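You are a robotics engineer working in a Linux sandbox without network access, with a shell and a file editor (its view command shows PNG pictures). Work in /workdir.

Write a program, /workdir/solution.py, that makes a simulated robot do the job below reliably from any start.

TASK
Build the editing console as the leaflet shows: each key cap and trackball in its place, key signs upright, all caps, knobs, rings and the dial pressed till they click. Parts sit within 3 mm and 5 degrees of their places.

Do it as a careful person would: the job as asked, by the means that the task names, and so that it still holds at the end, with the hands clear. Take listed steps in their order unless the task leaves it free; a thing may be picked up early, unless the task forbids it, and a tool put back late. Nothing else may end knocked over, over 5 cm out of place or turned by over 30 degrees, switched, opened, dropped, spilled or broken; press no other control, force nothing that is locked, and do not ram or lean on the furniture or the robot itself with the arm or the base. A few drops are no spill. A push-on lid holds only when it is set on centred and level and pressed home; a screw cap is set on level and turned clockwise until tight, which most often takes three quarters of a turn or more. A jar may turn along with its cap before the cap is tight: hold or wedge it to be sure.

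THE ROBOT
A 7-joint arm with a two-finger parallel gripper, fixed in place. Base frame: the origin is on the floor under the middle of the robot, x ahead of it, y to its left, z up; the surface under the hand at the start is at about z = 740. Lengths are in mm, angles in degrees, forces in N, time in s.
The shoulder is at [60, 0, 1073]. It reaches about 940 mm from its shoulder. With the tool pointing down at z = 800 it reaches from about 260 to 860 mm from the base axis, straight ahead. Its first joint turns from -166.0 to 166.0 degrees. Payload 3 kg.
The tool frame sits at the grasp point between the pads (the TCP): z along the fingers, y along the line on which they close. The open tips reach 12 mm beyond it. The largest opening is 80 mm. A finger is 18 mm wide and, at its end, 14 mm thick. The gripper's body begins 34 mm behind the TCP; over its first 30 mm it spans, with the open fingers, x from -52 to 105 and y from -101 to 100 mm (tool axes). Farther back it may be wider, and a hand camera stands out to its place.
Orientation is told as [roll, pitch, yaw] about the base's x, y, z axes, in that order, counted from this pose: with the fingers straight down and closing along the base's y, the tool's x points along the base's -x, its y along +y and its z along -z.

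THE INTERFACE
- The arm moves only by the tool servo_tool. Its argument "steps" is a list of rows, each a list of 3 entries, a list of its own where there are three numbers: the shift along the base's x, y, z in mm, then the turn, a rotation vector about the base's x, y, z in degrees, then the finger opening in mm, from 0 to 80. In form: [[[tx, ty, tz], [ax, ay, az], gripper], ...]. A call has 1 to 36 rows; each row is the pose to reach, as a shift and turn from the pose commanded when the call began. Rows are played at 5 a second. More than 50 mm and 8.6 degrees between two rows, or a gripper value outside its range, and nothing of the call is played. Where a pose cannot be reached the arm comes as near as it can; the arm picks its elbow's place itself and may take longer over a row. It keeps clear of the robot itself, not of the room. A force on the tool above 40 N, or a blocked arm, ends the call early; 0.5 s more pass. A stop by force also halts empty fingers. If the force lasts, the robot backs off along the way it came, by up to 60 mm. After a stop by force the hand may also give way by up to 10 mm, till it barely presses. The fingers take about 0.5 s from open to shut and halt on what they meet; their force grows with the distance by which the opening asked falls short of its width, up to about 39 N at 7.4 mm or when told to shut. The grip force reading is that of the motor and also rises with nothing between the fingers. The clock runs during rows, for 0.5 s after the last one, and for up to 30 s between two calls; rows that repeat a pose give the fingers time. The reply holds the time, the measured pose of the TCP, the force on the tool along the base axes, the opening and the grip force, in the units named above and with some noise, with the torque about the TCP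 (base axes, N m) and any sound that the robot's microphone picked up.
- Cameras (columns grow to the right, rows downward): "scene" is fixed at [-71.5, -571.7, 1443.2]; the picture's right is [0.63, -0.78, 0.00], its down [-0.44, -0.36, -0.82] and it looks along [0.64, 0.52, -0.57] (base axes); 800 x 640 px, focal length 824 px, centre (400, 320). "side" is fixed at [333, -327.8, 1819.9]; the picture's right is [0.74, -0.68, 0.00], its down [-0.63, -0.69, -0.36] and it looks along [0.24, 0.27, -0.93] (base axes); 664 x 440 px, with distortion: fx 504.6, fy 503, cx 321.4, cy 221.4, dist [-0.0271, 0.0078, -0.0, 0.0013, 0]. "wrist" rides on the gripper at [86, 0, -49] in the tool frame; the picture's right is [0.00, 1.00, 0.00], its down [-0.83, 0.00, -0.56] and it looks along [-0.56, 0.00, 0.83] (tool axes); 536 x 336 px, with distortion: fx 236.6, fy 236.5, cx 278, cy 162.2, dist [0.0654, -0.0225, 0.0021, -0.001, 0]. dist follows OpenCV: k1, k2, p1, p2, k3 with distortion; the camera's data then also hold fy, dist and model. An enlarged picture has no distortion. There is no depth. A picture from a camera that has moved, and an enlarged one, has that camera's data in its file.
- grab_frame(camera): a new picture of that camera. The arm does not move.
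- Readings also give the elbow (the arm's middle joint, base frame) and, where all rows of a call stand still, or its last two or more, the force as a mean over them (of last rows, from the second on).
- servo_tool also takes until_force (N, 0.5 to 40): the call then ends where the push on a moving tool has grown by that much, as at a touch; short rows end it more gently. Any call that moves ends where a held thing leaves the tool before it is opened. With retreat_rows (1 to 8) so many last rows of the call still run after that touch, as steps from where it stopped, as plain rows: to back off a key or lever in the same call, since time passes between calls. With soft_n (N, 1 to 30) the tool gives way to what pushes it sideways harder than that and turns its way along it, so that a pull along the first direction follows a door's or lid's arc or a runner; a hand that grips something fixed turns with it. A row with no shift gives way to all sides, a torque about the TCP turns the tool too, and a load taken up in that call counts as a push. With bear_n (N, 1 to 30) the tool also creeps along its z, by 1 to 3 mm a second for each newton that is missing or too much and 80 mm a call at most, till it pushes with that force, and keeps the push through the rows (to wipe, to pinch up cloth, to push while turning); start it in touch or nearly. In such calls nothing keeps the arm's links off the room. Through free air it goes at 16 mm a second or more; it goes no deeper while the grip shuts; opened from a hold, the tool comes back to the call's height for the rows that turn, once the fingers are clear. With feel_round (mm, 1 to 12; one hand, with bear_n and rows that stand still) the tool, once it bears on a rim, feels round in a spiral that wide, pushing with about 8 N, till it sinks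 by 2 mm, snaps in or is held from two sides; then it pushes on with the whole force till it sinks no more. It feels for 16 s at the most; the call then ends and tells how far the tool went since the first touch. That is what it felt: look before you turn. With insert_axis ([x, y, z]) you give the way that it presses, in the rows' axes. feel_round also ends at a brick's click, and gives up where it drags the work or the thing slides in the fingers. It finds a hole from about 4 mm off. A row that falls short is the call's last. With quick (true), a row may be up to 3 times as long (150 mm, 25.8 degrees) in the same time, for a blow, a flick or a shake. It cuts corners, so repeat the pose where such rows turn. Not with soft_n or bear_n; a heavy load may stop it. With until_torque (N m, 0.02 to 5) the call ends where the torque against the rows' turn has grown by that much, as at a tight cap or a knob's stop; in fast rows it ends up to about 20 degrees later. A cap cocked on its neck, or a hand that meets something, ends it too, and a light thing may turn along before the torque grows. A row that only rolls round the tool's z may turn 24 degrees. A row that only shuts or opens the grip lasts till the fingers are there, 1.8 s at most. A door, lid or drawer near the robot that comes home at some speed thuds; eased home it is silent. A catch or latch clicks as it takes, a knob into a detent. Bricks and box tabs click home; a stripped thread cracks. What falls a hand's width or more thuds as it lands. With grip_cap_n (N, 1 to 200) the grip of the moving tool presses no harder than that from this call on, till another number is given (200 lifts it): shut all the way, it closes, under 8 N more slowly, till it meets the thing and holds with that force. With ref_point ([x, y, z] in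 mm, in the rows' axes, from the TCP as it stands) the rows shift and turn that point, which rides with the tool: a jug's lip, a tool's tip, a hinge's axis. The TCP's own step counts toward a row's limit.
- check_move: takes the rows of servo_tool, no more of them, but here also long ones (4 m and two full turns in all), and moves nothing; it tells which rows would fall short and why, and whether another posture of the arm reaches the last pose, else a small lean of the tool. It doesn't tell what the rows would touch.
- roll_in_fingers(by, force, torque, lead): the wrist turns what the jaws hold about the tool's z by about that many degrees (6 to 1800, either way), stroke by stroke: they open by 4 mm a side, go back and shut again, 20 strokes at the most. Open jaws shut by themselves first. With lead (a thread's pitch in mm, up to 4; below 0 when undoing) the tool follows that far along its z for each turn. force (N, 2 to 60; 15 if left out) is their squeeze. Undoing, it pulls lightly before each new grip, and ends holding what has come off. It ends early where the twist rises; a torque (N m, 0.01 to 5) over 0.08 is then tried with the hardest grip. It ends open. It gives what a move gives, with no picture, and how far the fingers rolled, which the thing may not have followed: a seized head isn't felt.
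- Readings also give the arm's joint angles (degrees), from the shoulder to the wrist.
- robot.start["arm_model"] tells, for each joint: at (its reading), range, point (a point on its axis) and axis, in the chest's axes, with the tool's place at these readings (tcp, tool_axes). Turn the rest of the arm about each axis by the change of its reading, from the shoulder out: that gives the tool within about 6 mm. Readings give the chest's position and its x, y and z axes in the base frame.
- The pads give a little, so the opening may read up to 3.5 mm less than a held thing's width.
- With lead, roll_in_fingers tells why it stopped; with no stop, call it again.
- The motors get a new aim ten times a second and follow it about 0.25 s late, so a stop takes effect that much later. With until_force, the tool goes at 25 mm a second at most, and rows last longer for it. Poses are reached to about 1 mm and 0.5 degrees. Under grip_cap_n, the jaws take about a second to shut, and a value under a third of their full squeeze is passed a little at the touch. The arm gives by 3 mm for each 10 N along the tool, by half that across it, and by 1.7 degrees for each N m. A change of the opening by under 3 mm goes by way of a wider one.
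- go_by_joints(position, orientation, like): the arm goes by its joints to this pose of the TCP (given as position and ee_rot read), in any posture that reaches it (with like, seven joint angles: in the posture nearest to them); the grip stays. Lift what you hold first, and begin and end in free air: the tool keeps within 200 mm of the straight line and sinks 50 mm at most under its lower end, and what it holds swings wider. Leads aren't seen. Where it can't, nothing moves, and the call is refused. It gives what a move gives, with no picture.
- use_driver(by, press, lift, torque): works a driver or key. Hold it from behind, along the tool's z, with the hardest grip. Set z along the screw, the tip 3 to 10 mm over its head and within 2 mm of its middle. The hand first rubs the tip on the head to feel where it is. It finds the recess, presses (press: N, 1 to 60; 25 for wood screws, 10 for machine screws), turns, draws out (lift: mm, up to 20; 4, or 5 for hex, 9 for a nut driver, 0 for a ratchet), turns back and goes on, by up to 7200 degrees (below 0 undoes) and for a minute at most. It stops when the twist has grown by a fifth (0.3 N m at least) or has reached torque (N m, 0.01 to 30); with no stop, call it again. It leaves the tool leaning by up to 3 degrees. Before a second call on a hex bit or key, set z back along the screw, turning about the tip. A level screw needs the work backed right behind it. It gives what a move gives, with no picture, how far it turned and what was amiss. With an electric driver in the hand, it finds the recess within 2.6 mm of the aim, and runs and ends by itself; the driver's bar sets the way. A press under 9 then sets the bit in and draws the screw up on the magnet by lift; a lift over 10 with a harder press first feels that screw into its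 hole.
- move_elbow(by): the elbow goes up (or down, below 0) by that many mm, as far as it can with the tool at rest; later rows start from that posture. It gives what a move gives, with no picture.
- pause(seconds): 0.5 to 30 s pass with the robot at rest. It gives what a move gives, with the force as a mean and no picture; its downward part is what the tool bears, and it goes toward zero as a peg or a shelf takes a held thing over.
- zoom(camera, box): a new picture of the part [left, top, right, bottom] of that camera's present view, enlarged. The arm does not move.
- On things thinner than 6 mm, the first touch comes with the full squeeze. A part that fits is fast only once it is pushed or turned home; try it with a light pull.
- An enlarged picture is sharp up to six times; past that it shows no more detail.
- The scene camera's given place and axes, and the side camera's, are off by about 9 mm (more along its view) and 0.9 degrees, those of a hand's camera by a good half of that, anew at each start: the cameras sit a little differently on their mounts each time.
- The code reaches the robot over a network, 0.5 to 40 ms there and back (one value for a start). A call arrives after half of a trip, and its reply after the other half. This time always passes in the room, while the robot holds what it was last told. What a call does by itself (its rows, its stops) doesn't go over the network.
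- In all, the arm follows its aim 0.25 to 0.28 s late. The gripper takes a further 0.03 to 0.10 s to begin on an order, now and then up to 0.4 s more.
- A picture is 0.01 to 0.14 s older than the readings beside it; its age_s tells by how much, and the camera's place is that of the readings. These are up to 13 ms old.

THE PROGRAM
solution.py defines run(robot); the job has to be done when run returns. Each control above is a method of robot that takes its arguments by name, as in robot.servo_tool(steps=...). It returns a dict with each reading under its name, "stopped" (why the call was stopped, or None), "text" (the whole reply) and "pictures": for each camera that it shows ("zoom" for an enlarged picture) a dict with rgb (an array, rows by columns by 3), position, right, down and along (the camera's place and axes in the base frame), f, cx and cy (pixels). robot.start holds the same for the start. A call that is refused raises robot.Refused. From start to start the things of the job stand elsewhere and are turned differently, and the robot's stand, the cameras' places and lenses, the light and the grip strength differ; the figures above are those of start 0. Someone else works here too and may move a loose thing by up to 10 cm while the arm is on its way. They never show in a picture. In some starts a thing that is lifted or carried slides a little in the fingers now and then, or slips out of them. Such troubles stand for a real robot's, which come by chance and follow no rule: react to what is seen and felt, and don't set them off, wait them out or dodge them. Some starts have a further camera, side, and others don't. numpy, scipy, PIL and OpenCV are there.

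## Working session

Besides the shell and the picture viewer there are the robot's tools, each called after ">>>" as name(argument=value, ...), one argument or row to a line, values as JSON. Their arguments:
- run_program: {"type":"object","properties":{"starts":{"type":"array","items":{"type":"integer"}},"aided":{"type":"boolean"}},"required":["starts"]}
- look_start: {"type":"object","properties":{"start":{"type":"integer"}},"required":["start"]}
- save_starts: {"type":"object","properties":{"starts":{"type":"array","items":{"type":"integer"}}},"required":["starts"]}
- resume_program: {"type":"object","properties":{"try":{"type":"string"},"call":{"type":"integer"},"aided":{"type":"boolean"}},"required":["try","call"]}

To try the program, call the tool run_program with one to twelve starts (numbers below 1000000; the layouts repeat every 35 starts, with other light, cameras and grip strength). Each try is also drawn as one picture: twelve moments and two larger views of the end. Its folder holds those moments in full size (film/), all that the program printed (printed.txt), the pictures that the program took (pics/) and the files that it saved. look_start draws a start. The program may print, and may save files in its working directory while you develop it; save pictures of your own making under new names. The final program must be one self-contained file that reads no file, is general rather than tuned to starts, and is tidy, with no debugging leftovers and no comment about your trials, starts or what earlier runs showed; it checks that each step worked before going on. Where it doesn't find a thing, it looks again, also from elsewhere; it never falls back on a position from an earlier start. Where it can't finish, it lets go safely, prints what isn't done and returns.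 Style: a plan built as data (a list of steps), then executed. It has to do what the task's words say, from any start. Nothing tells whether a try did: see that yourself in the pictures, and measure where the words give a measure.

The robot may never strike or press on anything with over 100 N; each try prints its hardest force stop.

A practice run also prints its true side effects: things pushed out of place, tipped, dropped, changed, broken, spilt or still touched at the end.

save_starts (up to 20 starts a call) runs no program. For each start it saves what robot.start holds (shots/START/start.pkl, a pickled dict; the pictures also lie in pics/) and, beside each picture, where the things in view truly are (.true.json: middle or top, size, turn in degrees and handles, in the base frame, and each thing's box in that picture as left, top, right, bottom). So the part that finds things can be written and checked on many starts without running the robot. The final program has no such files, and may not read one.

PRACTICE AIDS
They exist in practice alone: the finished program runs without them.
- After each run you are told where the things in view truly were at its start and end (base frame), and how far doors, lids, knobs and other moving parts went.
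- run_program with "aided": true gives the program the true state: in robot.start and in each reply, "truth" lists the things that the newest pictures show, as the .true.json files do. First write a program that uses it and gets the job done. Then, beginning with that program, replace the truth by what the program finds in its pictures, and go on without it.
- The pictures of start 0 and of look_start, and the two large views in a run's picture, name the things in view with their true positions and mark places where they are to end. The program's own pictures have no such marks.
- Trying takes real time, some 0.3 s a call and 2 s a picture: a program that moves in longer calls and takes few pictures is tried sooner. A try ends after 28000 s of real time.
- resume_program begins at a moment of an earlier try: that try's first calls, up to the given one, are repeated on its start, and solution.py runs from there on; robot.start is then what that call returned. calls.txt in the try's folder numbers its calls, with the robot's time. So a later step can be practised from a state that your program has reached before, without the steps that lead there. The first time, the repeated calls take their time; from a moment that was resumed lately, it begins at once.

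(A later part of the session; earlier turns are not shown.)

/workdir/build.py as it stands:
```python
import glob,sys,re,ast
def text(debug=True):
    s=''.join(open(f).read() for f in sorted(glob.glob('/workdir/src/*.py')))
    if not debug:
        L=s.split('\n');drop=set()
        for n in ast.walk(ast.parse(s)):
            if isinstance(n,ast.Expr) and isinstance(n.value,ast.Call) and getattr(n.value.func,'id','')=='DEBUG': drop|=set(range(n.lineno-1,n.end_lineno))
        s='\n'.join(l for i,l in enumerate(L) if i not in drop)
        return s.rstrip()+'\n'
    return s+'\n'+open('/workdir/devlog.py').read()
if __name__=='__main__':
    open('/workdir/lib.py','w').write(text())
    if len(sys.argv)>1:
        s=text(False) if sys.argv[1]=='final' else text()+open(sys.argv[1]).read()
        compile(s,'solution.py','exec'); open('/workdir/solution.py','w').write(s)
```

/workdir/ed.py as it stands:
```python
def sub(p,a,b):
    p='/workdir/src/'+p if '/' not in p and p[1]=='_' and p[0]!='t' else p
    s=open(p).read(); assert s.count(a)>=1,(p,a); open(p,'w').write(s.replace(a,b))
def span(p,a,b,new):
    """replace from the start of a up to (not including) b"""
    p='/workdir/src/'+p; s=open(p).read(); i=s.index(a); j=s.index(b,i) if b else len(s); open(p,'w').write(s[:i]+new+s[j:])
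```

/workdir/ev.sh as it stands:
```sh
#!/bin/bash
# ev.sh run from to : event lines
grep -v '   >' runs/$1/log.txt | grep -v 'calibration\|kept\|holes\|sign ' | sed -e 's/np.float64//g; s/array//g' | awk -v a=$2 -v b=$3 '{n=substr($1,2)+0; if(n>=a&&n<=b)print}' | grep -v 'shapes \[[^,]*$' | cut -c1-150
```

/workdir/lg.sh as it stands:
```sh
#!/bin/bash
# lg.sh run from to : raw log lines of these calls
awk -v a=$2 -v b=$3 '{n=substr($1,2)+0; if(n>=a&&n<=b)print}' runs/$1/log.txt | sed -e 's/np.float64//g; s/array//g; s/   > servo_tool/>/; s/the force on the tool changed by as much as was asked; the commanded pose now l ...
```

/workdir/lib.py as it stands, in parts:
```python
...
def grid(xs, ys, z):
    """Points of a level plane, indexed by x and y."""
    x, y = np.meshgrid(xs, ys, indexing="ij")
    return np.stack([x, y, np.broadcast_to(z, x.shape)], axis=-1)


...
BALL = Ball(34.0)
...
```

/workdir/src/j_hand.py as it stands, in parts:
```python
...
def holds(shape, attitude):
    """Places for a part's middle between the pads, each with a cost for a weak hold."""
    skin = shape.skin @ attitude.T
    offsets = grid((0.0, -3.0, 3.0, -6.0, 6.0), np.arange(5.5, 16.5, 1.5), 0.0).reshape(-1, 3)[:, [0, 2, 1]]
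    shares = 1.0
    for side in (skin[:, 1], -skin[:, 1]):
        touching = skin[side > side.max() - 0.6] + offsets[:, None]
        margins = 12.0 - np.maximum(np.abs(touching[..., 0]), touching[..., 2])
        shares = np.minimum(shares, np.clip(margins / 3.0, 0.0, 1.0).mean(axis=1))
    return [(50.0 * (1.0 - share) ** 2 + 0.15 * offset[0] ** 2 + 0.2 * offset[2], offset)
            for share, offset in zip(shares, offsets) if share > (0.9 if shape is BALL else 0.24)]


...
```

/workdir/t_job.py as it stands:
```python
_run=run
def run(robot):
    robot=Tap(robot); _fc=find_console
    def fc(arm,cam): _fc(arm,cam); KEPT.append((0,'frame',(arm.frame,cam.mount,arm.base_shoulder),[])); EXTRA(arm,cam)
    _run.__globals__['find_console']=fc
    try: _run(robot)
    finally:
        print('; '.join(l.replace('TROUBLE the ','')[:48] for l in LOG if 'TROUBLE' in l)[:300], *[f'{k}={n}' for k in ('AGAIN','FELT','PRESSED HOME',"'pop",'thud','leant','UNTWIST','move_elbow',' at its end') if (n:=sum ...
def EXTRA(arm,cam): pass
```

```bash
cd /workdir; for r in 36 45 11; do echo == $r; grep -n "passed its limit\|'pop" runs/025_start$r/log.txt | cut -c1-20; done; ls runs/025_start11 runs/025_start11/film
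```

```text
== 36
534:[417]    > servo
== 45
69:[71]    > servo_t
== 11
526:[429]    > servo
801:[643]    > servo
runs/025_start11:
calib.pkl
calls.txt
film
film.png
kept.pkl
log.txt
pics
printed.txt
solution.py

runs/025_start11/film:
00_0s.png
01_39s.png
02_78s.png
03_116s.png
04_163s.png
05_233s.png
06_288s.png
07_397s.png
08_548s.png
09_677s.png
10_794s.png
11_902s.png
```

View /workdir/runs/025_start11/film.png

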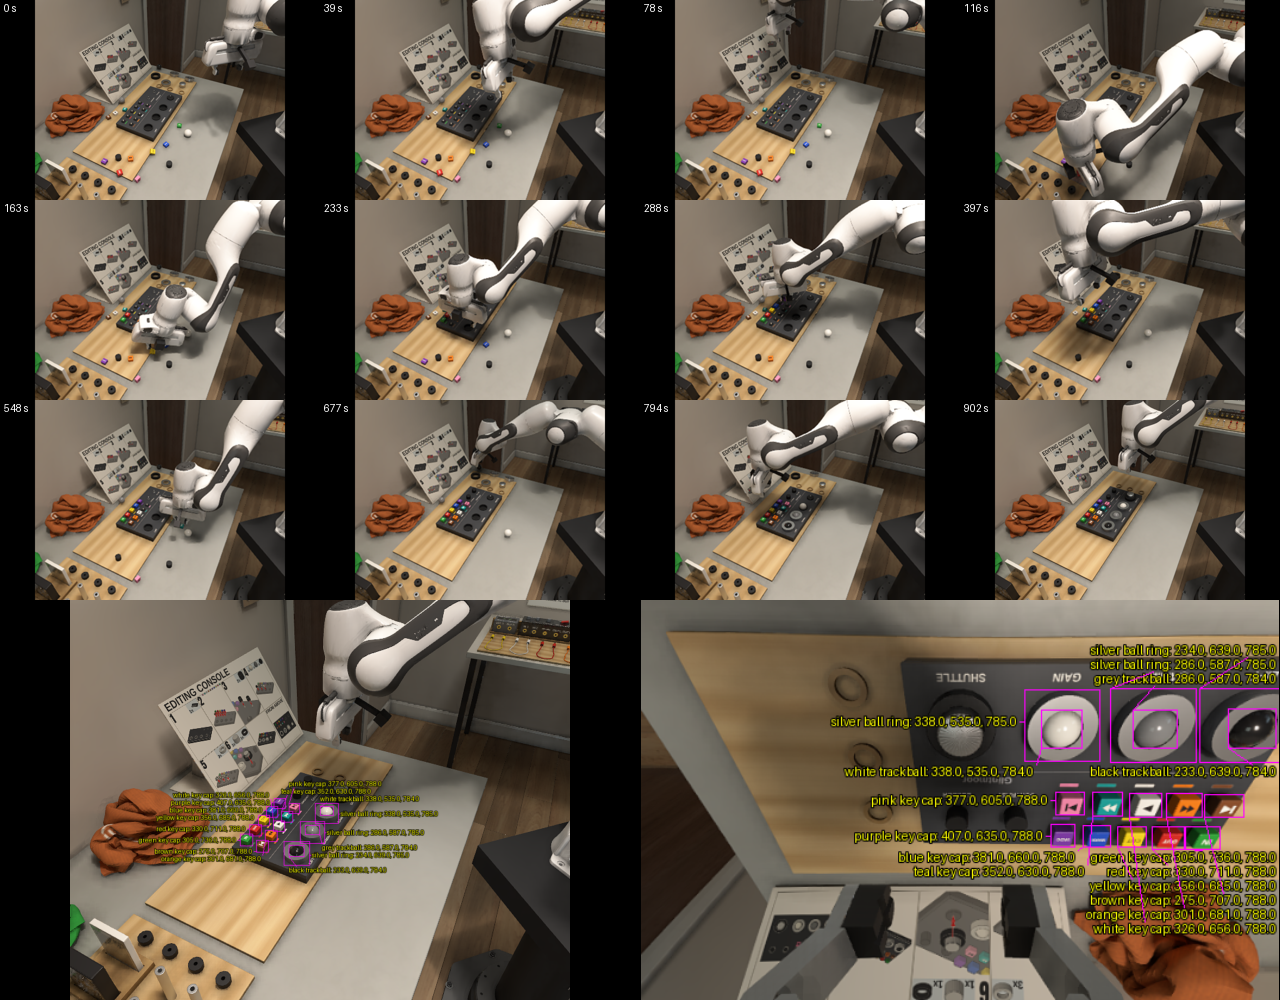

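```bash
cd /workdir && ./lg.sh 025_start36 411 424 210; echo; ./lg.sh 025_start45 67 73 210; echo; ./lg.sh 025_start11 425 431 210; echo; ./lg.sh 025_start11 638 646 210
```

```text
[411] > 15 [ 10.2 460.1  60. ]  t 520.00 [565.5, 38.3, 824.3] [0.1, -0.2, 45.2] F [-0.6, -0.3, -0.5] w 54.10 35.00  
[412]    > move_elbow 0  {'by': 200.0} t 521.10 [565.6, 37.9, 824.5] [0.1, -0.2, 45.1] F [-0.2, 0.0, -0.2] w 54.10 34.90  {'out of reach, approached as far as the arm can': 'row 1'}
[413] in hand [ 0.   -0.08  0.55] 0.0 s=0.79; [-0.   -0.04  0.55] 0.2 s=0.79;  #95
[414] > 3 [  1.2  -3.1 -18.5]  t 522.50 [567.7, 34.1, 805.5] [-0.1, 0.2, 45.1] F [-0.2, 0.6, -1.0] w 54.10 34.50  
[415] > 2 [-0.9  0.7  0.5]  t 523.40 [566.8, 34.7, 806.2] [-0.1, 0.2, 44.6] F [0.3, 0.0, -0.6] w 54.10 35.00  
[416] > 7 [  0.    0.1 -18.2] {'until_force': 5.0} t 525.50 [566.7, 34.6, 791.0] [0.0, -0.3, 45.0] F [-0.4, 1.8, -0.6] w 53.90 34.80 stopped in row 7: FORCE {'heard': 'snap'}
[416] touch [-0.11 -0.17  0.  ]
[417] > 7 [0. 0. 0.] {'bear_n': 15.0} t 527.20 [566.9, 34.7, 790.2] [0.0, -0.2, 45.1] F [-2.4, -0.1, 2.7] w 53.10 30.80 stopped in row 7: the force on the tool passed its limit at 40 N (the readings are from af
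[418] > 3 [0. 0. 0.] {'bear_n': 3.0} t 528.40 [567.0, 34.6, 790.2] [0.0, -0.2, 45.1] F [-2.5, -0.9, 3.4] w 53.10 31.10  {'mean force': [-2.0, -0.5, 2.99]}
[418] pressed False [ 0.19 -0.17 -0.8 ]
[419] > 1 [0. 0. 1.]  t 529.70 [567.0, 34.8, 791.2] [0.0, -0.2, 45.1] F [0.0, 0.7, 0.5] w 61.00 0.00  
[420] > 3 [ 0.  0. 52.]  t 530.80 [567.0, 35.0, 843.3] [0.0, -0.2, 45.1] F [0.7, -0.1, 0.2] w 61.00 0.00  
[421] sees ball ring [0.22 0.7  0.  ] 0.00 0.84 #96
[421] AGAIN ball ring
[422] > 3 [-22.6 -29.8  46.2]  t 532.10 [543.0, 5.8, 889.9] [0.0, 0.0, 45.1] F [0.3, -0.4, 0.0] w 79.90 0.00  
[423]    > move_elbow 0  {'by': 200.0} t 532.90 [543.1, 5.9, 889.7] [0.0, 0.1, 45.1] F [0.0, 0.3, -0.9] w 79.90 0.10  {'out of reach, approached as far as the arm can': 'row 1'}

[67] > 8 [ -33.8   20.2 -118.6]  t 101.80 [424.3, 187.6, 785.6] [-0.1, 0.2, 10.8] F [0.1, 0.6, -0.5] w 29.10 0.00  
[67] grasp [0. 0. 7.] pitch 0.00 (([0., 0., 0.]), (10.565974277907415)) 29.00
[68] > 2 [ 2.   1.4 -9.4]  t 102.80 [427.1, 190.1, 776.9] [0.2, -0.2, 10.3] F [1.2, 0.7, 0.6] w 29.10 0.10  
[69] > 2 [-0.8 -1.1 -0.7]  t 103.70 [426.4, 189.5, 776.0] [-0.1, 0.2, 10.8] F [-0.4, 0.6, 0.2] w 29.10 0.10  
[70] sees green cap [-0.26 -0.01  0.  ] 0.06 0.84 #12
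[70] sign ('green cap', 'green cap') [0.95 0.  ] [-0.16  0.  ]
[71] > 7 [ -0.1  -0.5 -22.8] {'until_force': 5.0} t 106.00 [427.0, 188.7, 752.5] [0.2, -0.1, 10.3] F [0.8, 0.0, -0.2] w 29.10 0.10 stopped in row 7: the force on the tool passed its limit at 40 N (the readings 
[72] > 1 [0. 0. 0.]  t 107.00 [427.1, 188.8, 752.5] [0.2, -0.1, 10.3] F [0.0, -0.8, 0.2] w 19.80 31.90  {'mean force': [-0.13, 0.22, 0.1]}
[73]    > check every row is in reach

[425] > 2 [-0.9 -2.6 -8.2]  t 549.30 [221.8, 483.5, 776.8] [0.3, 0.1, -35.3] F [0.2, 1.0, 0.4] w 28.60 0.00  
[426] > 2 [ 0.3  1.1 -0.1]  t 550.20 [222.3, 484.7, 775.8] [-0.2, 0.0, -35.3] F [-0.2, 0.2, 0.0] w 28.60 0.10  
[427] sees teal cap [0.19 0.15 0.  ] 0.61 0.93 #91
[427] sign ('teal cap', 'teal cap') [0.98 0.  ] [-0.15  0.  ]
[428] > 7 [ -0.2  -0.1 -22.1] {'until_force': 5.0} t 552.20 [220.9, 484.0, 752.2] [-0.2, 0.0, -35.3] F [-1.0, -0.7, 0.7] w 28.60 0.00  
[429] > 1 [0. 0. 0.]  t 552.90 [221.1, 482.7, 752.4] [0.1, -0.1, -35.2] F [-0.2, -1.3, 6.0] w 25.10 0.50 stopped in row 1: the force on the tool passed its limit at 40 N (the readings are from after the stop); 
[430] > 22 [124.  140.6  87.8]  t 557.80 [344.5, 624.0, 840.6] [0.0, -0.1, 126.5] F [-0.3, -0.4, -0.3] w 19.30 23.70  
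[431] > 3 [  6.2   7.  -15.1]  t 559.00 [350.8, 630.5, 824.2] [-0.1, 0.0, 135.1] F [-1.2, 0.0, 0.1] w 19.30 23.80  

[638] > 12 [-298.9  174.1   62.9]  t 810.10 [337.6, 536.2, 821.9] [0.1, 0.1, 120.0] F [-0.3, 0.1, -0.2] w 54.90 24.30  
[639] in hand [0.   0.   0.43] 0.0 s=0.79; [0.43 0.07 0.17] 0.0 s=0.81;  #141
[640] > 3 [  0.1  -0.7 -16.5]  t 811.50 [337.4, 536.1, 806.3] [0.1, 0.1, 119.9] F [-0.8, 0.8, -0.2] w 54.90 23.40  
[641] > 7 [  0.3  -0.6 -18.9] {'until_force': 5.0} t 813.30 [337.5, 534.4, 794.1] [0.1, 0.1, 119.9] F [0.9, 1.0, -0.8] w 54.90 23.50 stopped in row 6: FORCE 
[641] touch [-0.92 -0.65  3.67]
[642] > 2 [0. 0. 0.] {'bear_n': 9.0} t 815.10 [337.5, 535.7, 790.6] [0.1, 0.3, 120.1] F [-0.4, 0.4, 0.4] w 54.80 23.30 stopped in row 2: it sank and bears again, or is held from two sides; the commanded pose is
[642] FELT [0.   0.27 0.17] stopped in row 2: it sank and bears again, or is held from two sides; the commanded pose is now the measured one
[643] > 7 [0. 0. 0.] {'bear_n': 15.0} t 817.00 [337.7, 536.6, 789.3] [0.0, 0.0, 120.0] F [0.1, -0.1, 9.7] w 54.80 23.80  {'mean force': [-2.44, -4.59, 13.05], 'heard': 'pop'}
[644] > 3 [0. 0. 0.] {'bear_n': 3.0} t 818.10 [337.4, 536.3, 789.3] [0.0, 0.2, 120.1] F [0.6, 0.7, 1.2] w 54.80 23.60  {'mean force': [-0.85, -0.94, 4.47]}
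[644] pressed False [ 0.36  0.77 -1.13]
[645] > 1 [0. 0. 1.]  t 819.40 [337.8, 536.2, 789.3] [0.0, 0.1, 120.1] F [0.0, 0.6, 2.4] w 60.90 0.00  
[646] > 3 [ 0.   0.  53.9]  t 820.50 [335.6, 535.3, 843.3] [0.0, 0.2, 120.1] F [-0.6, 1.1, 0.4] w 60.90 0.20  
```

```bash
cd /workdir && cat runs/02[345]_start*/log.txt | grep -o "'heard': '[^']*'" | sort | uniq -c; ./lg.sh 025_start11 642 642 500 | head -1; ./ev.sh 025_start11 644 670; ./lg.sh 025_start11 650 668 400 | grep heard | cut -c1-300; for r in 36 44 45 47 11 31; do grep -h "FELT\|touch" runs/025_start$r/log.txt | grep -B1 FELT | grep touch | cut -c1-60 | tr '\n' ' '; echo; done
```

```text
      4 'heard': 'pop'
    292 'heard': 'snap'
[642] > 2 [0. 0. 0.] {'bear_n': 9.0} t 815.10 [337.5, 535.7, 790.6] [0.1, 0.3, 120.1] F [-0.4, 0.4, 0.4] w 54.80 23.30 stopped in row 2: it sank and bears again, or is held from two sides; the commanded pose is now the measured one {'mean force': [-0.98, -0.61, 5.57], 'the tool went since the first touch': [0.0, 0.7, -0.9], 'heard': 'snap'}
[644] pressed False [ 0.36  0.77 -1.13]
[647] sees ball ring [ 0.08 -0.2   0.  ] 0.00 0.86 #142
[647] AGAIN ball ring
[649] drift (([ 0.1 , -0.07]), (0.03494728113474145)) #143
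[653] examine <ball ring [-47.9 -31.   44.5] tilt 0 yaw 0 s=0.85 c=0.8> -> <? [-47.7 -30.8  44.7] tilt 0 yaw 0 s=0.90 c=0.0> #144
[653] is <ball ring [-47.7 -30.8  44.7] tilt 0 yaw 0 s=0.90 c=0.2> True 2 #145
[659] PRESSED HOME True [-0.15 -0.66 -0.14]
[660] AGAIN ball ring
[662] drift (([ 0.36, -0.06]), (0.03834005345554779)) #146
[666] examine <ball ring [-47.7 -30.8  44.7] tilt 0 yaw 0 s=0.90 c=0.2> -> <? [-48.2 -30.8  44.3] tilt 0 yaw -0 s=0.89 c=0.0> #147
[666] is <ball ring [-48.2 -30.8  44.3] tilt 0 yaw -0 s=0.89 c=0.1> True 2 #148
[666] DONE ball ring
[670] examine <shuttle ring? [ 131.  -290.1   15.9] tilt 1 yaw 0 s=0.84 c=0.2> -> <? [ 131.4 -289.7   16. ] tilt 0 yaw -90 s=0.83 c=0.0> #149
[670] is <shuttle ring [ 131.4 -289.7   16. ] tilt 0 yaw -90 s=0.83 c=0.4> True 2 #150
[657] > 7 [ -0.7  -0.  -18.8] {'until_force': 5.0} t 832.40 [338.5, 534.0, 804.1] [0.0, 0.0, 105.0] F [-0.4, -0.1, 0.0] w 37.60 0.10 stopped in row 7: FORCE {'heard': 'snap'}
[513]    > servo_tool 2 [0. 0. 0.] {'bear_n': 9.0, 'insert_a 
[429]    > servo_tool 2 [0. 0. 0.] {'bear_n': 9.0, 'insert_a [455]    > servo_tool 2 [0. 0. 0.] {'bear_n': 9.0, 'insert_a [511]    > servo_tool 2 [0. 0. 0.] {'bear_n': 9.0, 'insert_a 
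[97]    > servo_tool 2 [0. 0. 0.] {'bear_n': 9.0, 'insert_ax [365]    > servo_tool 2 [0. 0. 0.] {'bear_n': 9.0, 'insert_a [528]    > servo_tool 2 [0. 0. 0.] {'bear_n': 9.0, 'insert_a 
[360]    > servo_tool 2 [0. 0. 0.] {'bear_n': 9.0, 'insert_a [404]    > servo_tool 2 [0. 0. 0.] {'bear_n': 9.0, 'insert_a [480]    > servo_tool 2 [0. 0. 0.] {'bear_n': 9.0, 'insert_a [566]    > servo_tool 2 [0. 0. 0.] {'bear_n': 9.0, 'insert_a [587]    > servo_tool 2 [0. 0. 0.] {'bear_n': 9.0, 'insert_a 
[130]    > servo_tool 2 [0. 0. 0.] {'bear_n': 9.0, 'insert_a [621]    > servo_tool 2 [0. 0. 0.] {'bear_n': 9.0, 'insert_a [642]    > servo_tool 2 [0. 0. 0.] {'bear_n': 9.0, 'insert_a [680]    > servo_tool 2 [0. 0. 0.] {'bear_n': 9.0, 'insert_a [701]    > servo_tool 2 [0. 0. 0.] {'bear_n': 9.0, 'insert_a 
[189]    > servo_tool 2 [0. 0. 0.] {'bear_n': 9.0, 'insert_a [535]    > servo_tool 2 [0. 0. 0.] {'bear_n': 9.0, 'insert_a 
```

```bash
cd /workdir && python3 - <<'E'
from ed import *
sub('src/j_hand.py','''    offsets = grid((0.0, -3.0, 3.0, -6.0, 6.0), np.arange(5.5, 16.5, 1.5), 0.0).reshape(-1, 3)[:, [0, 2, 1]]
''','''    depths = np.arange(5.0 if shape is BALL else 8.0, 16.0, 1.5)
    offsets = grid((0.0, -3.0, 3.0, -6.0, 6.0), depths, 0.0).reshape(-1, 3)[:, [0, 2, 1]]
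''')
E
python3 build.py t_job.py
```

```text
(no output)
```

>>> run_program(
  starts=[49,51,52,53,54,55,56,57,59,60,62,63],
)

```text
start 49: the program ran to its end; ended at 595 s after 470 calls; force stops 0; side effects: none; picture: runs/026_start49/film.png
truly, at the start (base frame, mm): black trackball middle [576.0, -215.0, 766.0], turned 91.0 degrees; grey trackball middle [685.0, -195.0, 766.0], turned 90.0 degrees; white trackball middle [749.0, -92.0, 766.0], turned -117.0 degrees; green key cap middle [389.0, 218.0, 746.0], turned -20.0 degrees; red key cap middle [467.0, 276.0, 746.0], turned -51.0 degrees; yellow key cap middle [655.0, 291.0, 755.0], turned 140.0 degrees; blue key cap middle [673.0, 365.0, 755.0], turned -70.0 degrees; purple key cap middle [449.0, 15.0, 746.0], turned -157.0 degrees; brown key cap middle [709.0, 284.0, 755.0], turned 166.0 degrees; orange key cap middle [758.0, 72.0, 755.0], turned 86.0 degrees; white key cap middle [742.0, 186.0, 755.0], turned -155.0 degrees; teal key cap middle [442.0, 374.0, 746.0], turned 143.0 degrees; pink key cap middle [452.0, 213.0, 746.0], turned 170.0 degrees; silver ball ring middle [429.0, -233.0, 747.0], turned 85.0 degrees; silver ball ring middle [407.0, -138.0, 747.0], turned -167.0 degrees; silver ball ring middle [695.0, -346.0, 753.0], turned -106.0 degrees
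truly, at the end (base frame, mm): black trackball middle [567.0, 137.0, 784.0], turned 94.0 degrees; grey trackball middle [566.0, 63.0, 784.0], turned 90.0 degrees; white trackball middle [567.0, -11.0, 784.0], turned -118.0 degrees; green key cap middle [686.0, 155.0, 788.0], turned -91.0 degrees; red key cap middle [685.0, 119.0, 788.0], turned -91.0 degrees; yellow key cap middle [685.0, 83.0, 788.0], turned -91.0 degrees; blue key cap middle [685.0, 47.0, 788.0], turned -90.0 degrees; purple key cap middle [685.0, 11.0, 788.0], turned -90.0 degrees; brown key cap middle [644.0, 155.0, 788.0], turned -90.0 degrees; orange key cap middle [643.0, 119.0, 788.0], turned -90.0 degrees; white key cap middle [643.0, 83.0, 788.0], turned -90.0 degrees; teal key cap middle [643.0, 47.0, 788.0], turned -90.0 degrees; pink key cap middle [643.0, 11.0, 788.0], turned -90.0 degrees; silver ball ring middle [566.0, 137.0, 785.0], turned 85.0 degrees; silver ball ring middle [566.0, 63.0, 785.0], turned 178.0 degrees; silver ball ring middle [566.0, -11.0, 785.0], turned -112.0 degrees
The console is built.
 AGAIN=2 FELT=3 move_elbow=4
real 1226 cpu 51

start 51: the program ran to its end; ended at 630 s after 521 calls; force stops 0; side effects: none; picture: runs/026_start51/film.png
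truly, at the start (base frame, mm): black trackball middle [435.0, -170.0, 757.0], turned -118.0 degrees; grey trackball middle [382.0, -397.0, 757.0], turned -104.0 degrees; white trackball middle [670.0, -458.0, 757.0], turned 165.0 degrees; green key cap middle [764.0, -42.0, 755.0], turned -68.0 degrees; red key cap middle [580.0, 266.0, 755.0], turned -77.0 degrees; yellow key cap middle [789.0, 73.0, 755.0], turned 80.0 degrees; blue key cap middle [653.0, 149.0, 755.0], turned 162.0 degrees; purple key cap middle [396.0, 155.0, 746.0], turned -23.0 degrees; brown key cap middle [551.0, 186.0, 755.0], turned 39.0 degrees; orange key cap middle [447.0, 127.0, 746.0], turned 118.0 degrees; white key cap middle [464.0, 201.0, 746.0], turned -76.0 degrees; teal key cap middle [856.0, 248.0, 746.0], turned 62.0 degrees; pink key cap middle [619.0, 264.0, 755.0], turned -91.0 degrees; silver ball ring middle [550.0, -380.0, 756.0], turned -90.0 degrees; silver ball ring middle [645.0, -380.0, 756.0], turned -90.0 degrees; silver ball ring middle [773.0, -400.0, 756.0], turned 59.0 degrees
truly, at the end (base frame, mm): black trackball middle [567.0, 37.0, 784.0], turned -110.0 degrees; grey trackball middle [567.0, -37.0, 784.0], turned -105.0 degrees; white trackball middle [567.0, -111.0, 784.0], turned 165.0 degrees; green key cap middle [686.0, 55.0, 788.0], turned -90.0 degrees; red key cap middle [686.0, 19.0, 788.0], turned -90.0 degrees; yellow key cap middle [686.0, -17.0, 788.0], turned -90.0 degrees; blue key cap middle [686.0, -53.0, 788.0], turned -90.0 degrees; purple key cap middle [686.0, -89.0, 788.0], turned -90.0 degrees; brown key cap middle [644.0, 55.0, 788.0], turned -90.0 degrees; orange key cap middle [644.0, 19.0, 788.0], turned -90.0 degrees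; white key cap middle [644.0, -17.0, 788.0], turned -90.0 degrees; teal key cap middle [644.0, -53.0, 788.0], turned -90.0 degrees; pink key cap middle [644.0, -89.0, 788.0], turned -90.0 degrees; silver ball ring middle [567.0, 37.0, 785.0], turned -91.0 degrees; silver ball ring middle [567.0, -37.0, 785.0], turned -91.0 degrees; silver ball ring middle [567.0, -111.0, 785.0], turned 53.0 degrees
The console is built.
[100] red cap has moved AGAIN=3 FELT=1 PRESSED HOME=1 'pop=1 move_elbow=10
real 1667 cpu 56

start 52: the program ran to its end; ended at 769 s after 616 calls; force stops 0; side effects: none; picture: runs/026_start52/film.png
truly, at the start (base frame, mm): black trackball middle [657.0, -420.0, 757.0], turned 160.0 degrees; grey trackball middle [776.0, -315.0, 766.0], turned 8.0 degrees; white trackball middle [679.0, -279.0, 766.0], turned -16.0 degrees; green key cap middle [500.0, 258.0, 754.0], turned 141.0 degrees; red key cap middle [772.0, 40.0, 755.0], turned -145.0 degrees; yellow key cap middle [772.0, 315.0, 755.0], turned 95.0 degrees; blue key cap middle [613.0, 248.0, 755.0], turned -11.0 degrees; purple key cap middle [526.0, 189.0, 755.0], turned 40.0 degrees; brown key cap middle [468.0, 136.0, 746.0], turned 177.0 degrees; orange key cap middle [372.0, 191.0, 746.0], turned 57.0 degrees; white key cap middle [422.0, 144.0, 746.0], turned -150.0 degrees; teal key cap middle [739.0, 231.0, 755.0], turned 131.0 degrees; pink key cap middle [650.0, 238.0, 755.0], turned 159.0 degrees; silver ball ring middle [558.0, -382.0, 756.0], turned 128.0 degrees; silver ball ring middle [453.0, -44.0, 747.0], turned -151.0 degrees; silver ball ring middle [763.0, -414.0, 747.0], turned 174.0 degrees
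truly, at the end (base frame, mm): black trackball middle [567.0, 87.0, 784.0], turned 161.0 degrees; grey trackball middle [567.0, 13.0, 784.0], turned 6.0 degrees; white trackball middle [566.0, -61.0, 784.0], turned -15.0 degrees; green key cap middle [686.0, 105.0, 788.0], turned -89.0 degrees; red key cap middle [686.0, 69.0, 788.0], turned -90.0 degrees; yellow key cap middle [686.0, 33.0, 788.0], turned -90.0 degrees; blue key cap middle [686.0, -3.0, 788.0], turned -91.0 degrees; purple key cap middle [686.0, -39.0, 788.0], turned -90.0 degrees; brown key cap middle [644.0, 105.0, 788.0], turned -89.0 degrees; orange key cap middle [644.0, 69.0, 788.0], turned -90.0 degrees; white key cap middle [644.0, 33.0, 788.0], turned -90.0 degrees; teal key cap middle [644.0, -3.0, 788.0], turned -91.0 degrees; pink key cap middle [644.0, -39.0, 788.0], turned -90.0 degrees; silver ball ring middle [567.0, -61.0, 785.0], turned 126.0 degrees; silver ball ring middle [567.0, 87.0, 785.0], turned -150.0 degrees; silver ball ring middle [567.0, 13.0, 785.0], turned 170.0 degrees
The console is built.
[68] green cap has moved; [432] hand met something above the ball ring; [447] part slipped out of the fingers AGAIN=1 FELT=3 'pop=1 move_elbow=9
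real 1574 cpu 85

start 53: the program ran to its end; ended at 684 s after 538 calls; force stops 1, the hardest at 40 N; side effects: none; picture: runs/026_start53/film.png
truly, at the start (base frame, mm): black trackball middle [436.0, -224.0, 757.0], turned -167.0 degrees; grey trackball middle [563.0, -221.0, 766.0], turned 14.0 degrees; white trackball middle [784.0, -101.0, 766.0], turned 179.0 degrees; green key cap middle [494.0, 254.0, 751.0], turned -31.0 degrees; red key cap middle [495.0, 463.0, 751.0], turned -99.0 degrees; yellow key cap middle [765.0, 457.0, 755.0], turned 66.0 degrees; blue key cap middle [430.0, 151.0, 746.0], turned -174.0 degrees; purple key cap middle [774.0, 341.0, 755.0], turned 50.0 degrees; brown key cap middle [746.0, 145.0, 755.0], turned 176.0 degrees; orange key cap middle [546.0, 320.0, 755.0], turned 28.0 degrees; white key cap middle [412.0, 232.0, 746.0], turned -104.0 degrees; teal key cap middle [768.0, 89.0, 755.0], turned 61.0 degrees; pink key cap middle [401.0, 378.0, 746.0], turned 156.0 degrees; silver ball ring middle [381.0, -36.0, 747.0], turned -30.0 degrees; silver ball ring middle [659.0, -239.0, 754.0], turned 11.0 degrees; silver ball ring middle [542.0, -98.0, 756.0], turned 65.0 degrees
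truly, at the end (base frame, mm): black trackball middle [567.0, 237.0, 784.0], turned -166.0 degrees; grey trackball middle [567.0, 163.0, 784.0], turned 15.0 degrees; white trackball middle [567.0, 89.0, 784.0], turned 178.0 degrees; green key cap middle [686.0, 255.0, 788.0], turned -90.0 degrees; red key cap middle [686.0, 219.0, 788.0], turned -91.0 degrees; yellow key cap middle [686.0, 183.0, 788.0], turned -90.0 degrees; blue key cap middle [686.0, 147.0, 788.0], turned -90.0 degrees; purple key cap middle [686.0, 111.0, 788.0], turned -90.0 degrees; brown key cap middle [644.0, 255.0, 788.0], turned -90.0 degrees; orange key cap middle [644.0, 219.0, 788.0], turned -90.0 degrees; white key cap middle [644.0, 183.0, 788.0], turned -90.0 degrees; teal key cap middle [644.0, 147.0, 788.0], turned -90.0 degrees; pink key cap middle [644.0, 111.0, 788.0], turned -91.0 degrees; silver ball ring middle [567.0, 237.0, 785.0], turned -29.0 degrees; silver ball ring middle [567.0, 89.0, 785.0], turned 10.0 degrees; silver ball ring middle [567.0, 163.0, 785.0], turned 65.0 degrees
The console is built.
[100] red cap has moved AGAIN=4 FELT=1 move_elbow=12
real 1508 cpu 60

start 54: the program ran to its end; ended at 699 s after 557 calls; force stops 0; side effects: none; picture: runs/026_start54/film.png
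truly, at the start (base frame, mm): black trackball middle [435.0, -72.0, 757.0], turned 90.0 degrees; grey trackball middle [760.0, -507.0, 757.0], turned -105.0 degrees; white trackball middle [455.0, -518.0, 757.0], turned 165.0 degrees; green key cap middle [800.0, -173.0, 754.0], turned 124.0 degrees; red key cap middle [538.0, 238.0, 750.0], turned -160.0 degrees; yellow key cap middle [508.0, 88.0, 755.0], turned -93.0 degrees; blue key cap middle [701.0, 148.0, 755.0], turned 97.0 degrees; purple key cap middle [698.0, 193.0, 755.0], turned 15.0 degrees; brown key cap middle [773.0, -107.0, 755.0], turned 81.0 degrees; orange key cap middle [351.0, 113.0, 746.0], turned -129.0 degrees; white key cap middle [750.0, 41.0, 755.0], turned -6.0 degrees; teal key cap middle [659.0, 191.0, 755.0], turned 153.0 degrees; pink key cap middle [743.0, -7.0, 755.0], turned 163.0 degrees; silver ball ring middle [647.0, -498.0, 753.0], turned 154.0 degrees; silver ball ring middle [354.0, -308.0, 747.0], turned 57.0 degrees; silver ball ring middle [740.0, -430.0, 756.0], turned -90.0 degrees
truly, at the end (base frame, mm): black trackball middle [564.0, -13.0, 784.0], turned 89.0 degrees; grey trackball middle [565.0, -87.0, 784.0], turned -111.0 degrees; white trackball middle [565.0, -162.0, 784.0], turned 168.0 degrees; green key cap middle [683.0, 6.0, 788.0], turned -89.0 degrees; red key cap middle [684.0, -30.0, 788.0], turned -89.0 degrees; yellow key cap middle [684.0, -66.0, 788.0], turned -90.0 degrees; blue key cap middle [684.0, -102.0, 788.0], turned -89.0 degrees; purple key cap middle [684.0, -138.0, 788.0], turned -89.0 degrees; brown key cap middle [641.0, 5.0, 788.0], turned -90.0 degrees; orange key cap middle [642.0, -31.0, 788.0], turned -90.0 degrees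; white key cap middle [642.0, -67.0, 788.0], turned -89.0 degrees; teal key cap middle [642.0, -103.0, 788.0], turned -89.0 degrees; pink key cap middle [642.0, -139.0, 788.0], turned -89.0 degrees; silver ball ring middle [565.0, -161.0, 785.0], turned 155.0 degrees; silver ball ring middle [565.0, -87.0, 785.0], turned 58.0 degrees; silver ball ring middle [564.0, -13.0, 785.0], turned -89.0 degrees
The console is built.
 AGAIN=3 FELT=5 move_elbow=13
real 1470 cpu 60

start 55: the program ran to its end; ended at 691 s after 557 calls; force stops 0; side effects: none; picture: runs/026_start55/film.png
truly, at the start (base frame, mm): black trackball middle [749.0, -319.0, 766.0], turned 87.0 degrees; grey trackball middle [776.0, -48.0, 766.0], turned 161.0 degrees; white trackball middle [555.0, -461.0, 757.0], turned 24.0 degrees; green key cap middle [506.0, 213.0, 755.0], turned 153.0 degrees; red key cap middle [477.0, -137.0, 746.0], turned 111.0 degrees; yellow key cap middle [573.0, 276.0, 753.0], turned -152.0 degrees; blue key cap middle [438.0, 134.0, 746.0], turned -47.0 degrees; purple key cap middle [551.0, 222.0, 755.0], turned 147.0 degrees; brown key cap middle [777.0, -110.0, 755.0], turned 50.0 degrees; orange key cap middle [606.0, 196.0, 755.0], turned -163.0 degrees; white key cap middle [673.0, 275.0, 753.0], turned 140.0 degrees; teal key cap middle [624.0, 110.0, 755.0], turned -131.0 degrees; pink key cap middle [436.0, -49.0, 746.0], turned -98.0 degrees; silver ball ring middle [457.0, -302.0, 747.0], turned -169.0 degrees; silver ball ring middle [660.0, -411.0, 756.0], turned 119.0 degrees; silver ball ring middle [760.0, -402.0, 756.0], turned 26.0 degrees
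truly, at the end (base frame, mm): black trackball middle [566.0, 37.0, 784.0], turned 87.0 degrees; grey trackball middle [567.0, -37.0, 784.0], turned 167.0 degrees; white trackball middle [567.0, -111.0, 784.0], turned 24.0 degrees; green key cap middle [685.0, 56.0, 788.0], turned -90.0 degrees; red key cap middle [685.0, 20.0, 788.0], turned -89.0 degrees; yellow key cap middle [685.0, -16.0, 788.0], turned -90.0 degrees; blue key cap middle [686.0, -52.0, 788.0], turned -89.0 degrees; purple key cap middle [686.0, -88.0, 788.0], turned -89.0 degrees; brown key cap middle [643.0, 55.0, 788.0], turned -89.0 degrees; orange key cap middle [643.0, 19.0, 788.0], turned -90.0 degrees; white key cap middle [643.0, -17.0, 788.0], turned -90.0 degrees; teal key cap middle [644.0, -53.0, 788.0], turned -89.0 degrees; pink key cap middle [644.0, -89.0, 788.0], turned -90.0 degrees; silver ball ring middle [566.0, -37.0, 785.0], turned -168.0 degrees; silver ball ring middle [567.0, -111.0, 785.0], turned 120.0 degrees; silver ball ring middle [566.0, 37.0, 785.0], turned 26.0 degrees
The console is built.
 AGAIN=4 FELT=4 move_elbow=13
real 1426 cpu 65

start 56: the program ran to its end; ended at 549 s after 460 calls; force stops 0; side effects: none; picture: runs/026_start56/film.png
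truly, at the start (base frame, mm): black trackball middle [689.0, -403.0, 757.0], turned -151.0 degrees; grey trackball middle [805.0, -66.0, 766.0], turned -123.0 degrees; white trackball middle [507.0, -65.0, 757.0], turned 166.0 degrees; green key cap middle [751.0, 264.0, 755.0], turned 107.0 degrees; red key cap middle [652.0, 303.0, 755.0], turned 110.0 degrees; yellow key cap middle [828.0, 133.0, 755.0], turned 53.0 degrees; blue key cap middle [761.0, 209.0, 755.0], turned 180.0 degrees; purple key cap middle [483.0, 307.0, 746.0], turned 21.0 degrees; brown key cap middle [823.0, 2.0, 755.0], turned -127.0 degrees; orange key cap middle [823.0, 52.0, 755.0], turned -92.0 degrees; white key cap middle [546.0, 235.0, 751.0], turned 1.0 degrees; teal key cap middle [598.0, 205.0, 755.0], turned -53.0 degrees; pink key cap middle [444.0, 146.0, 746.0], turned 17.0 degrees; silver ball ring middle [805.0, -347.0, 756.0], turned 142.0 degrees; silver ball ring middle [711.0, -332.0, 756.0], turned 0.0 degrees; silver ball ring middle [448.0, -362.0, 747.0], turned 92.0 degrees
truly, at the end (base frame, mm): black trackball middle [617.0, 87.0, 784.0], turned -154.0 degrees; grey trackball middle [617.0, 12.0, 784.0], turned -121.0 degrees; white trackball middle [617.0, -61.0, 784.0], turned 166.0 degrees; green key cap middle [736.0, 105.0, 788.0], turned -90.0 degrees; red key cap middle [736.0, 69.0, 788.0], turned -90.0 degrees; yellow key cap middle [736.0, 33.0, 788.0], turned -90.0 degrees; blue key cap middle [736.0, -3.0, 788.0], turned -90.0 degrees; purple key cap middle [736.0, -39.0, 788.0], turned -90.0 degrees; brown key cap middle [694.0, 105.0, 788.0], turned -89.0 degrees; orange key cap middle [694.0, 69.0, 788.0], turned -90.0 degrees; white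 key cap middle [694.0, 33.0, 788.0], turned -90.0 degrees; teal key cap middle [694.0, -3.0, 788.0], turned -90.0 degrees; pink key cap middle [694.0, -39.0, 788.0], turned -90.0 degrees; silver ball ring middle [617.0, 87.0, 785.0], turned 145.0 degrees; silver ball ring middle [617.0, -61.0, 785.0], turned 2.0 degrees; silver ball ring middle [617.0, 13.0, 785.0], turned 92.0 degrees
The console is built.
 FELT=2 move_elbow=10
real 1188 cpu 49

start 57: the program ran to its end; ended at 617 s after 503 calls; force stops 0; side effects: none; picture: runs/026_start57/film.png
truly, at the start (base frame, mm): black trackball middle [851.0, -78.0, 766.0], turned -3.0 degrees; grey trackball middle [514.0, -129.0, 757.0], turned -15.0 degrees; white trackball middle [736.0, -409.0, 757.0], turned 124.0 degrees; green key cap middle [854.0, -14.0, 755.0], turned -109.0 degrees; red key cap middle [841.0, 216.0, 755.0], turned -156.0 degrees; yellow key cap middle [641.0, 185.0, 755.0], turned -15.0 degrees; blue key cap middle [482.0, 250.0, 746.0], turned 152.0 degrees; purple key cap middle [840.0, 155.0, 755.0], turned -29.0 degrees; brown key cap middle [520.0, 132.0, 746.0], turned -158.0 degrees; orange key cap middle [475.0, 154.0, 746.0], turned -171.0 degrees; white key cap middle [540.0, 71.0, 746.0], turned 2.0 degrees; teal key cap middle [556.0, 194.0, 746.0], turned -103.0 degrees; pink key cap middle [742.0, 310.0, 755.0], turned -70.0 degrees; silver ball ring middle [524.0, -56.0, 747.0], turned 121.0 degrees; silver ball ring middle [636.0, -332.0, 756.0], turned 37.0 degrees; silver ball ring middle [859.0, -313.0, 756.0], turned -81.0 degrees
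truly, at the end (base frame, mm): black trackball middle [668.0, 87.0, 784.0], turned 3.0 degrees; grey trackball middle [668.0, 13.0, 784.0], turned -13.0 degrees; white trackball middle [668.0, -61.0, 784.0], turned 122.0 degrees; green key cap middle [787.0, 105.0, 788.0], turned -90.0 degrees; red key cap middle [787.0, 69.0, 788.0], turned -90.0 degrees; yellow key cap middle [787.0, 33.0, 788.0], turned -90.0 degrees; blue key cap middle [787.0, -3.0, 788.0], turned -89.0 degrees; purple key cap middle [787.0, -39.0, 788.0], turned -90.0 degrees; brown key cap middle [745.0, 105.0, 788.0], turned -90.0 degrees; orange key cap middle [745.0, 69.0, 788.0], turned -90.0 degrees; white key cap middle [745.0, 33.0, 788.0], turned -89.0 degrees; teal key cap middle [745.0, -3.0, 788.0], turned -90.0 degrees; pink key cap middle [745.0, -39.0, 788.0], turned -89.0 degrees; silver ball ring middle [668.0, 87.0, 785.0], turned 120.0 degrees; silver ball ring middle [668.0, -61.0, 785.0], turned 36.0 degrees; silver ball ring middle [668.0, 13.0, 785.0], turned -111.0 degrees
The console is built.
[172] part slipped out of the fingers AGAIN=1 FELT=3 move_elbow=5
real 1302 cpu 63

start 59: the program ran to its end; ended at 620 s after 499 calls; force stops 0; side effects: none; picture: runs/026_start59/film.png
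truly, at the start (base frame, mm): black trackball middle [775.0, -213.0, 766.0], turned -48.0 degrees; grey trackball middle [466.0, -433.0, 757.0], turned -158.0 degrees; white trackball middle [539.0, -444.0, 766.0], turned -164.0 degrees; green key cap middle [559.0, 211.0, 755.0], turned -71.0 degrees; red key cap middle [694.0, 83.0, 755.0], turned 72.0 degrees; yellow key cap middle [842.0, 181.0, 746.0], turned -117.0 degrees; blue key cap middle [437.0, 63.0, 746.0], turned -9.0 degrees; purple key cap middle [474.0, 115.0, 746.0], turned -8.0 degrees; brown key cap middle [740.0, -60.0, 755.0], turned -115.0 degrees; orange key cap middle [690.0, 163.0, 755.0], turned -138.0 degrees; white key cap middle [652.0, 78.0, 755.0], turned 74.0 degrees; teal key cap middle [771.0, -160.0, 755.0], turned -102.0 degrees; pink key cap middle [419.0, 178.0, 746.0], turned 167.0 degrees; silver ball ring middle [417.0, -178.0, 747.0], turned 13.0 degrees; silver ball ring middle [390.0, -273.0, 747.0], turned 7.0 degrees; silver ball ring middle [765.0, -387.0, 756.0], turned 8.0 degrees
truly, at the end (base frame, mm): black trackball middle [568.0, -13.0, 784.0], turned -49.0 degrees; grey trackball middle [567.0, -87.0, 784.0], turned -159.0 degrees; white trackball middle [567.0, -161.0, 784.0], turned -162.0 degrees; green key cap middle [687.0, 5.0, 788.0], turned -91.0 degrees; red key cap middle [686.0, -31.0, 788.0], turned -90.0 degrees; yellow key cap middle [686.0, -67.0, 788.0], turned -90.0 degrees; blue key cap middle [686.0, -103.0, 788.0], turned -90.0 degrees; purple key cap middle [686.0, -139.0, 788.0], turned -91.0 degrees; brown key cap middle [645.0, 5.0, 788.0], turned -89.0 degrees; orange key cap middle [644.0, -31.0, 788.0], turned -90.0 degrees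; white key cap middle [644.0, -67.0, 788.0], turned -90.0 degrees; teal key cap middle [644.0, -103.0, 788.0], turned -90.0 degrees; pink key cap middle [644.0, -139.0, 788.0], turned -91.0 degrees; silver ball ring middle [568.0, -13.0, 785.0], turned 12.0 degrees; silver ball ring middle [567.0, -87.0, 785.0], turned -9.0 degrees; silver ball ring middle [567.0, -161.0, 785.0], turned 7.0 degrees
The console is built.
 AGAIN=3 FELT=3 move_elbow=8
real 1442 cpu 56

start 60: the program ran to its end; ended at 665 s after 516 calls; force stops 1, the hardest at 40 N; side effects: none; picture: runs/026_start60/film.png
truly, at the start (base frame, mm): black trackball middle [681.0, -338.0, 766.0], turned -14.0 degrees; grey trackball middle [735.0, -295.0, 766.0], turned 90.0 degrees; white trackball middle [490.0, -447.0, 757.0], turned -59.0 degrees; green key cap middle [795.0, 75.0, 755.0], turned -78.0 degrees; red key cap middle [704.0, 168.0, 755.0], turned 66.0 degrees; yellow key cap middle [468.0, 175.0, 746.0], turned -75.0 degrees; blue key cap middle [816.0, 189.0, 755.0], turned 19.0 degrees; purple key cap middle [786.0, -135.0, 755.0], turned 2.0 degrees; brown key cap middle [651.0, 189.0, 755.0], turned 120.0 degrees; orange key cap middle [533.0, 1.0, 746.0], turned -20.0 degrees; white key cap middle [523.0, 252.0, 746.0], turned 157.0 degrees; teal key cap middle [642.0, 241.0, 755.0], turned 21.0 degrees; pink key cap middle [486.0, 89.0, 746.0], turned 152.0 degrees; silver ball ring middle [540.0, -364.0, 753.0], turned -47.0 degrees; silver ball ring middle [689.0, -412.0, 756.0], turned -24.0 degrees; silver ball ring middle [809.0, -379.0, 756.0], turned -3.0 degrees
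truly, at the end (base frame, mm): black trackball middle [617.0, 37.0, 784.0], turned -13.0 degrees; grey trackball middle [618.0, -37.0, 784.0], turned 90.0 degrees; white trackball middle [618.0, -111.0, 784.0], turned -58.0 degrees; green key cap middle [736.0, 55.0, 788.0], turned -90.0 degrees; red key cap middle [736.0, 19.0, 788.0], turned -90.0 degrees; yellow key cap middle [736.0, -17.0, 788.0], turned -89.0 degrees; blue key cap middle [736.0, -53.0, 788.0], turned -90.0 degrees; purple key cap middle [737.0, -89.0, 788.0], turned -89.0 degrees; brown key cap middle [694.0, 55.0, 788.0], turned -90.0 degrees; orange key cap middle [694.0, 19.0, 788.0], turned -89.0 degrees; white key cap middle [694.0, -17.0, 788.0], turned -90.0 degrees; teal key cap middle [694.0, -53.0, 788.0], turned -90.0 degrees; pink key cap middle [695.0, -89.0, 788.0], turned -90.0 degrees; silver ball ring middle [618.0, -111.0, 785.0], turned -58.0 degrees; silver ball ring middle [617.0, 37.0, 785.0], turned -23.0 degrees; silver ball ring middle [617.0, -37.0, 785.0], turned 4.0 degrees
The console is built.
[399] part slipped out of the fingers FELT=9 move_elbow=5
real 1390 cpu 61

start 62: the program ran to its end; ended at 607 s after 497 calls; force stops 0; side effects: none; picture: runs/026_start62/film.png
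truly, at the start (base frame, mm): black trackball middle [461.0, -406.0, 757.0], turned 33.0 degrees; grey trackball middle [712.0, -421.0, 757.0], turned 115.0 degrees; white trackball middle [396.0, -173.0, 757.0], turned -30.0 degrees; green key cap middle [399.0, 339.0, 746.0], turned -52.0 degrees; red key cap middle [439.0, 131.0, 746.0], turned 93.0 degrees; yellow key cap middle [699.0, 189.0, 755.0], turned 9.0 degrees; blue key cap middle [727.0, 293.0, 755.0], turned -125.0 degrees; purple key cap middle [634.0, 260.0, 755.0], turned -109.0 degrees; brown key cap middle [759.0, 95.0, 755.0], turned -94.0 degrees; orange key cap middle [453.0, 35.0, 746.0], turned -114.0 degrees; white key cap middle [643.0, 158.0, 755.0], turned -93.0 degrees; teal key cap middle [390.0, 147.0, 746.0], turned 0.0 degrees; pink key cap middle [646.0, 329.0, 751.0], turned -89.0 degrees; silver ball ring middle [772.0, -251.0, 756.0], turned -127.0 degrees; silver ball ring middle [645.0, -330.0, 756.0], turned -90.0 degrees; silver ball ring middle [740.0, -330.0, 756.0], turned -90.0 degrees
truly, at the end (base frame, mm): black trackball middle [567.0, 87.0, 784.0], turned 33.0 degrees; grey trackball middle [567.0, 13.0, 784.0], turned 114.0 degrees; white trackball middle [567.0, -61.0, 784.0], turned -27.0 degrees; green key cap middle [686.0, 105.0, 788.0], turned -90.0 degrees; red key cap middle [686.0, 69.0, 788.0], turned -90.0 degrees; yellow key cap middle [686.0, 33.0, 788.0], turned -90.0 degrees; blue key cap middle [686.0, -3.0, 788.0], turned -90.0 degrees; purple key cap middle [686.0, -39.0, 788.0], turned -90.0 degrees; brown key cap middle [644.0, 105.0, 788.0], turned -91.0 degrees; orange key cap middle [644.0, 69.0, 788.0], turned -90.0 degrees;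 white key cap middle [644.0, 33.0, 788.0], turned -90.0 degrees; teal key cap middle [644.0, -3.0, 788.0], turned -90.0 degrees; pink key cap middle [644.0, -39.0, 788.0], turned -90.0 degrees; silver ball ring middle [567.0, 13.0, 785.0], turned -83.0 degrees; silver ball ring middle [567.0, -61.0, 785.0], turned -90.0 degrees; silver ball ring middle [567.0, 87.0, 785.0], turned -90.0 degrees
The console is built.
[66] green cap has moved; [475] dial has moved FELT=2 move_elbow=12
real 1260 cpu 63

start 63: the program ran to its end; ended at 650 s after 525 calls; force stops 0; side effects: none; picture: runs/026_start63/film.png
truly, at the start (base frame, mm): black trackball middle [481.0, -180.0, 757.0], turned -149.0 degrees; grey trackball middle [664.0, -505.0, 757.0], turned 180.0 degrees; white trackball middle [508.0, -291.0, 757.0], turned 62.0 degrees; green key cap middle [741.0, 165.0, 755.0], turned -10.0 degrees; red key cap middle [479.0, -85.0, 746.0], turned -81.0 degrees; yellow key cap middle [765.0, 87.0, 755.0], turned -80.0 degrees; blue key cap middle [490.0, 41.0, 746.0], turned 123.0 degrees; purple key cap middle [778.0, 203.0, 755.0], turned -50.0 degrees; brown key cap middle [496.0, 104.0, 746.0], turned -56.0 degrees; orange key cap middle [824.0, -203.0, 755.0], turned -45.0 degrees; white key cap middle [577.0, 151.0, 755.0], turned -51.0 degrees; teal key cap middle [802.0, -5.0, 755.0], turned 137.0 degrees; pink key cap middle [505.0, -8.0, 746.0], turned -15.0 degrees; silver ball ring middle [741.0, -494.0, 753.0], turned 99.0 degrees; silver ball ring middle [429.0, -312.0, 747.0], turned -159.0 degrees; silver ball ring middle [826.0, -383.0, 756.0], turned -162.0 degrees
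truly, at the end (base frame, mm): black trackball middle [613.0, -14.0, 784.0], turned -151.0 degrees; grey trackball middle [614.0, -88.0, 784.0], turned -179.0 degrees; white trackball middle [615.0, -162.0, 784.0], turned 67.0 degrees; green key cap middle [731.0, 6.0, 788.0], turned -89.0 degrees; red key cap middle [732.0, -30.0, 788.0], turned -89.0 degrees; yellow key cap middle [732.0, -66.0, 788.0], turned -89.0 degrees; blue key cap middle [733.0, -102.0, 788.0], turned -90.0 degrees; purple key cap middle [734.0, -138.0, 788.0], turned -88.0 degrees; brown key cap middle [689.0, 6.0, 788.0], turned -89.0 degrees; orange key cap middle [690.0, -30.0, 788.0], turned -90.0 degrees; white key cap middle [690.0, -66.0, 788.0], turned -89.0 degrees; teal key cap middle [691.0, -102.0, 788.0], turned -89.0 degrees; pink key cap middle [692.0, -138.0, 788.0], turned -89.0 degrees; silver ball ring middle [615.0, -161.0, 785.0], turned 85.0 degrees; silver ball ring middle [614.0, -88.0, 785.0], turned -159.0 degrees; silver ball ring middle [613.0, -14.0, 785.0], turned -165.0 degrees
The console is built.
 AGAIN=2 FELT=3 move_elbow=7
real 1274 cpu 72
```

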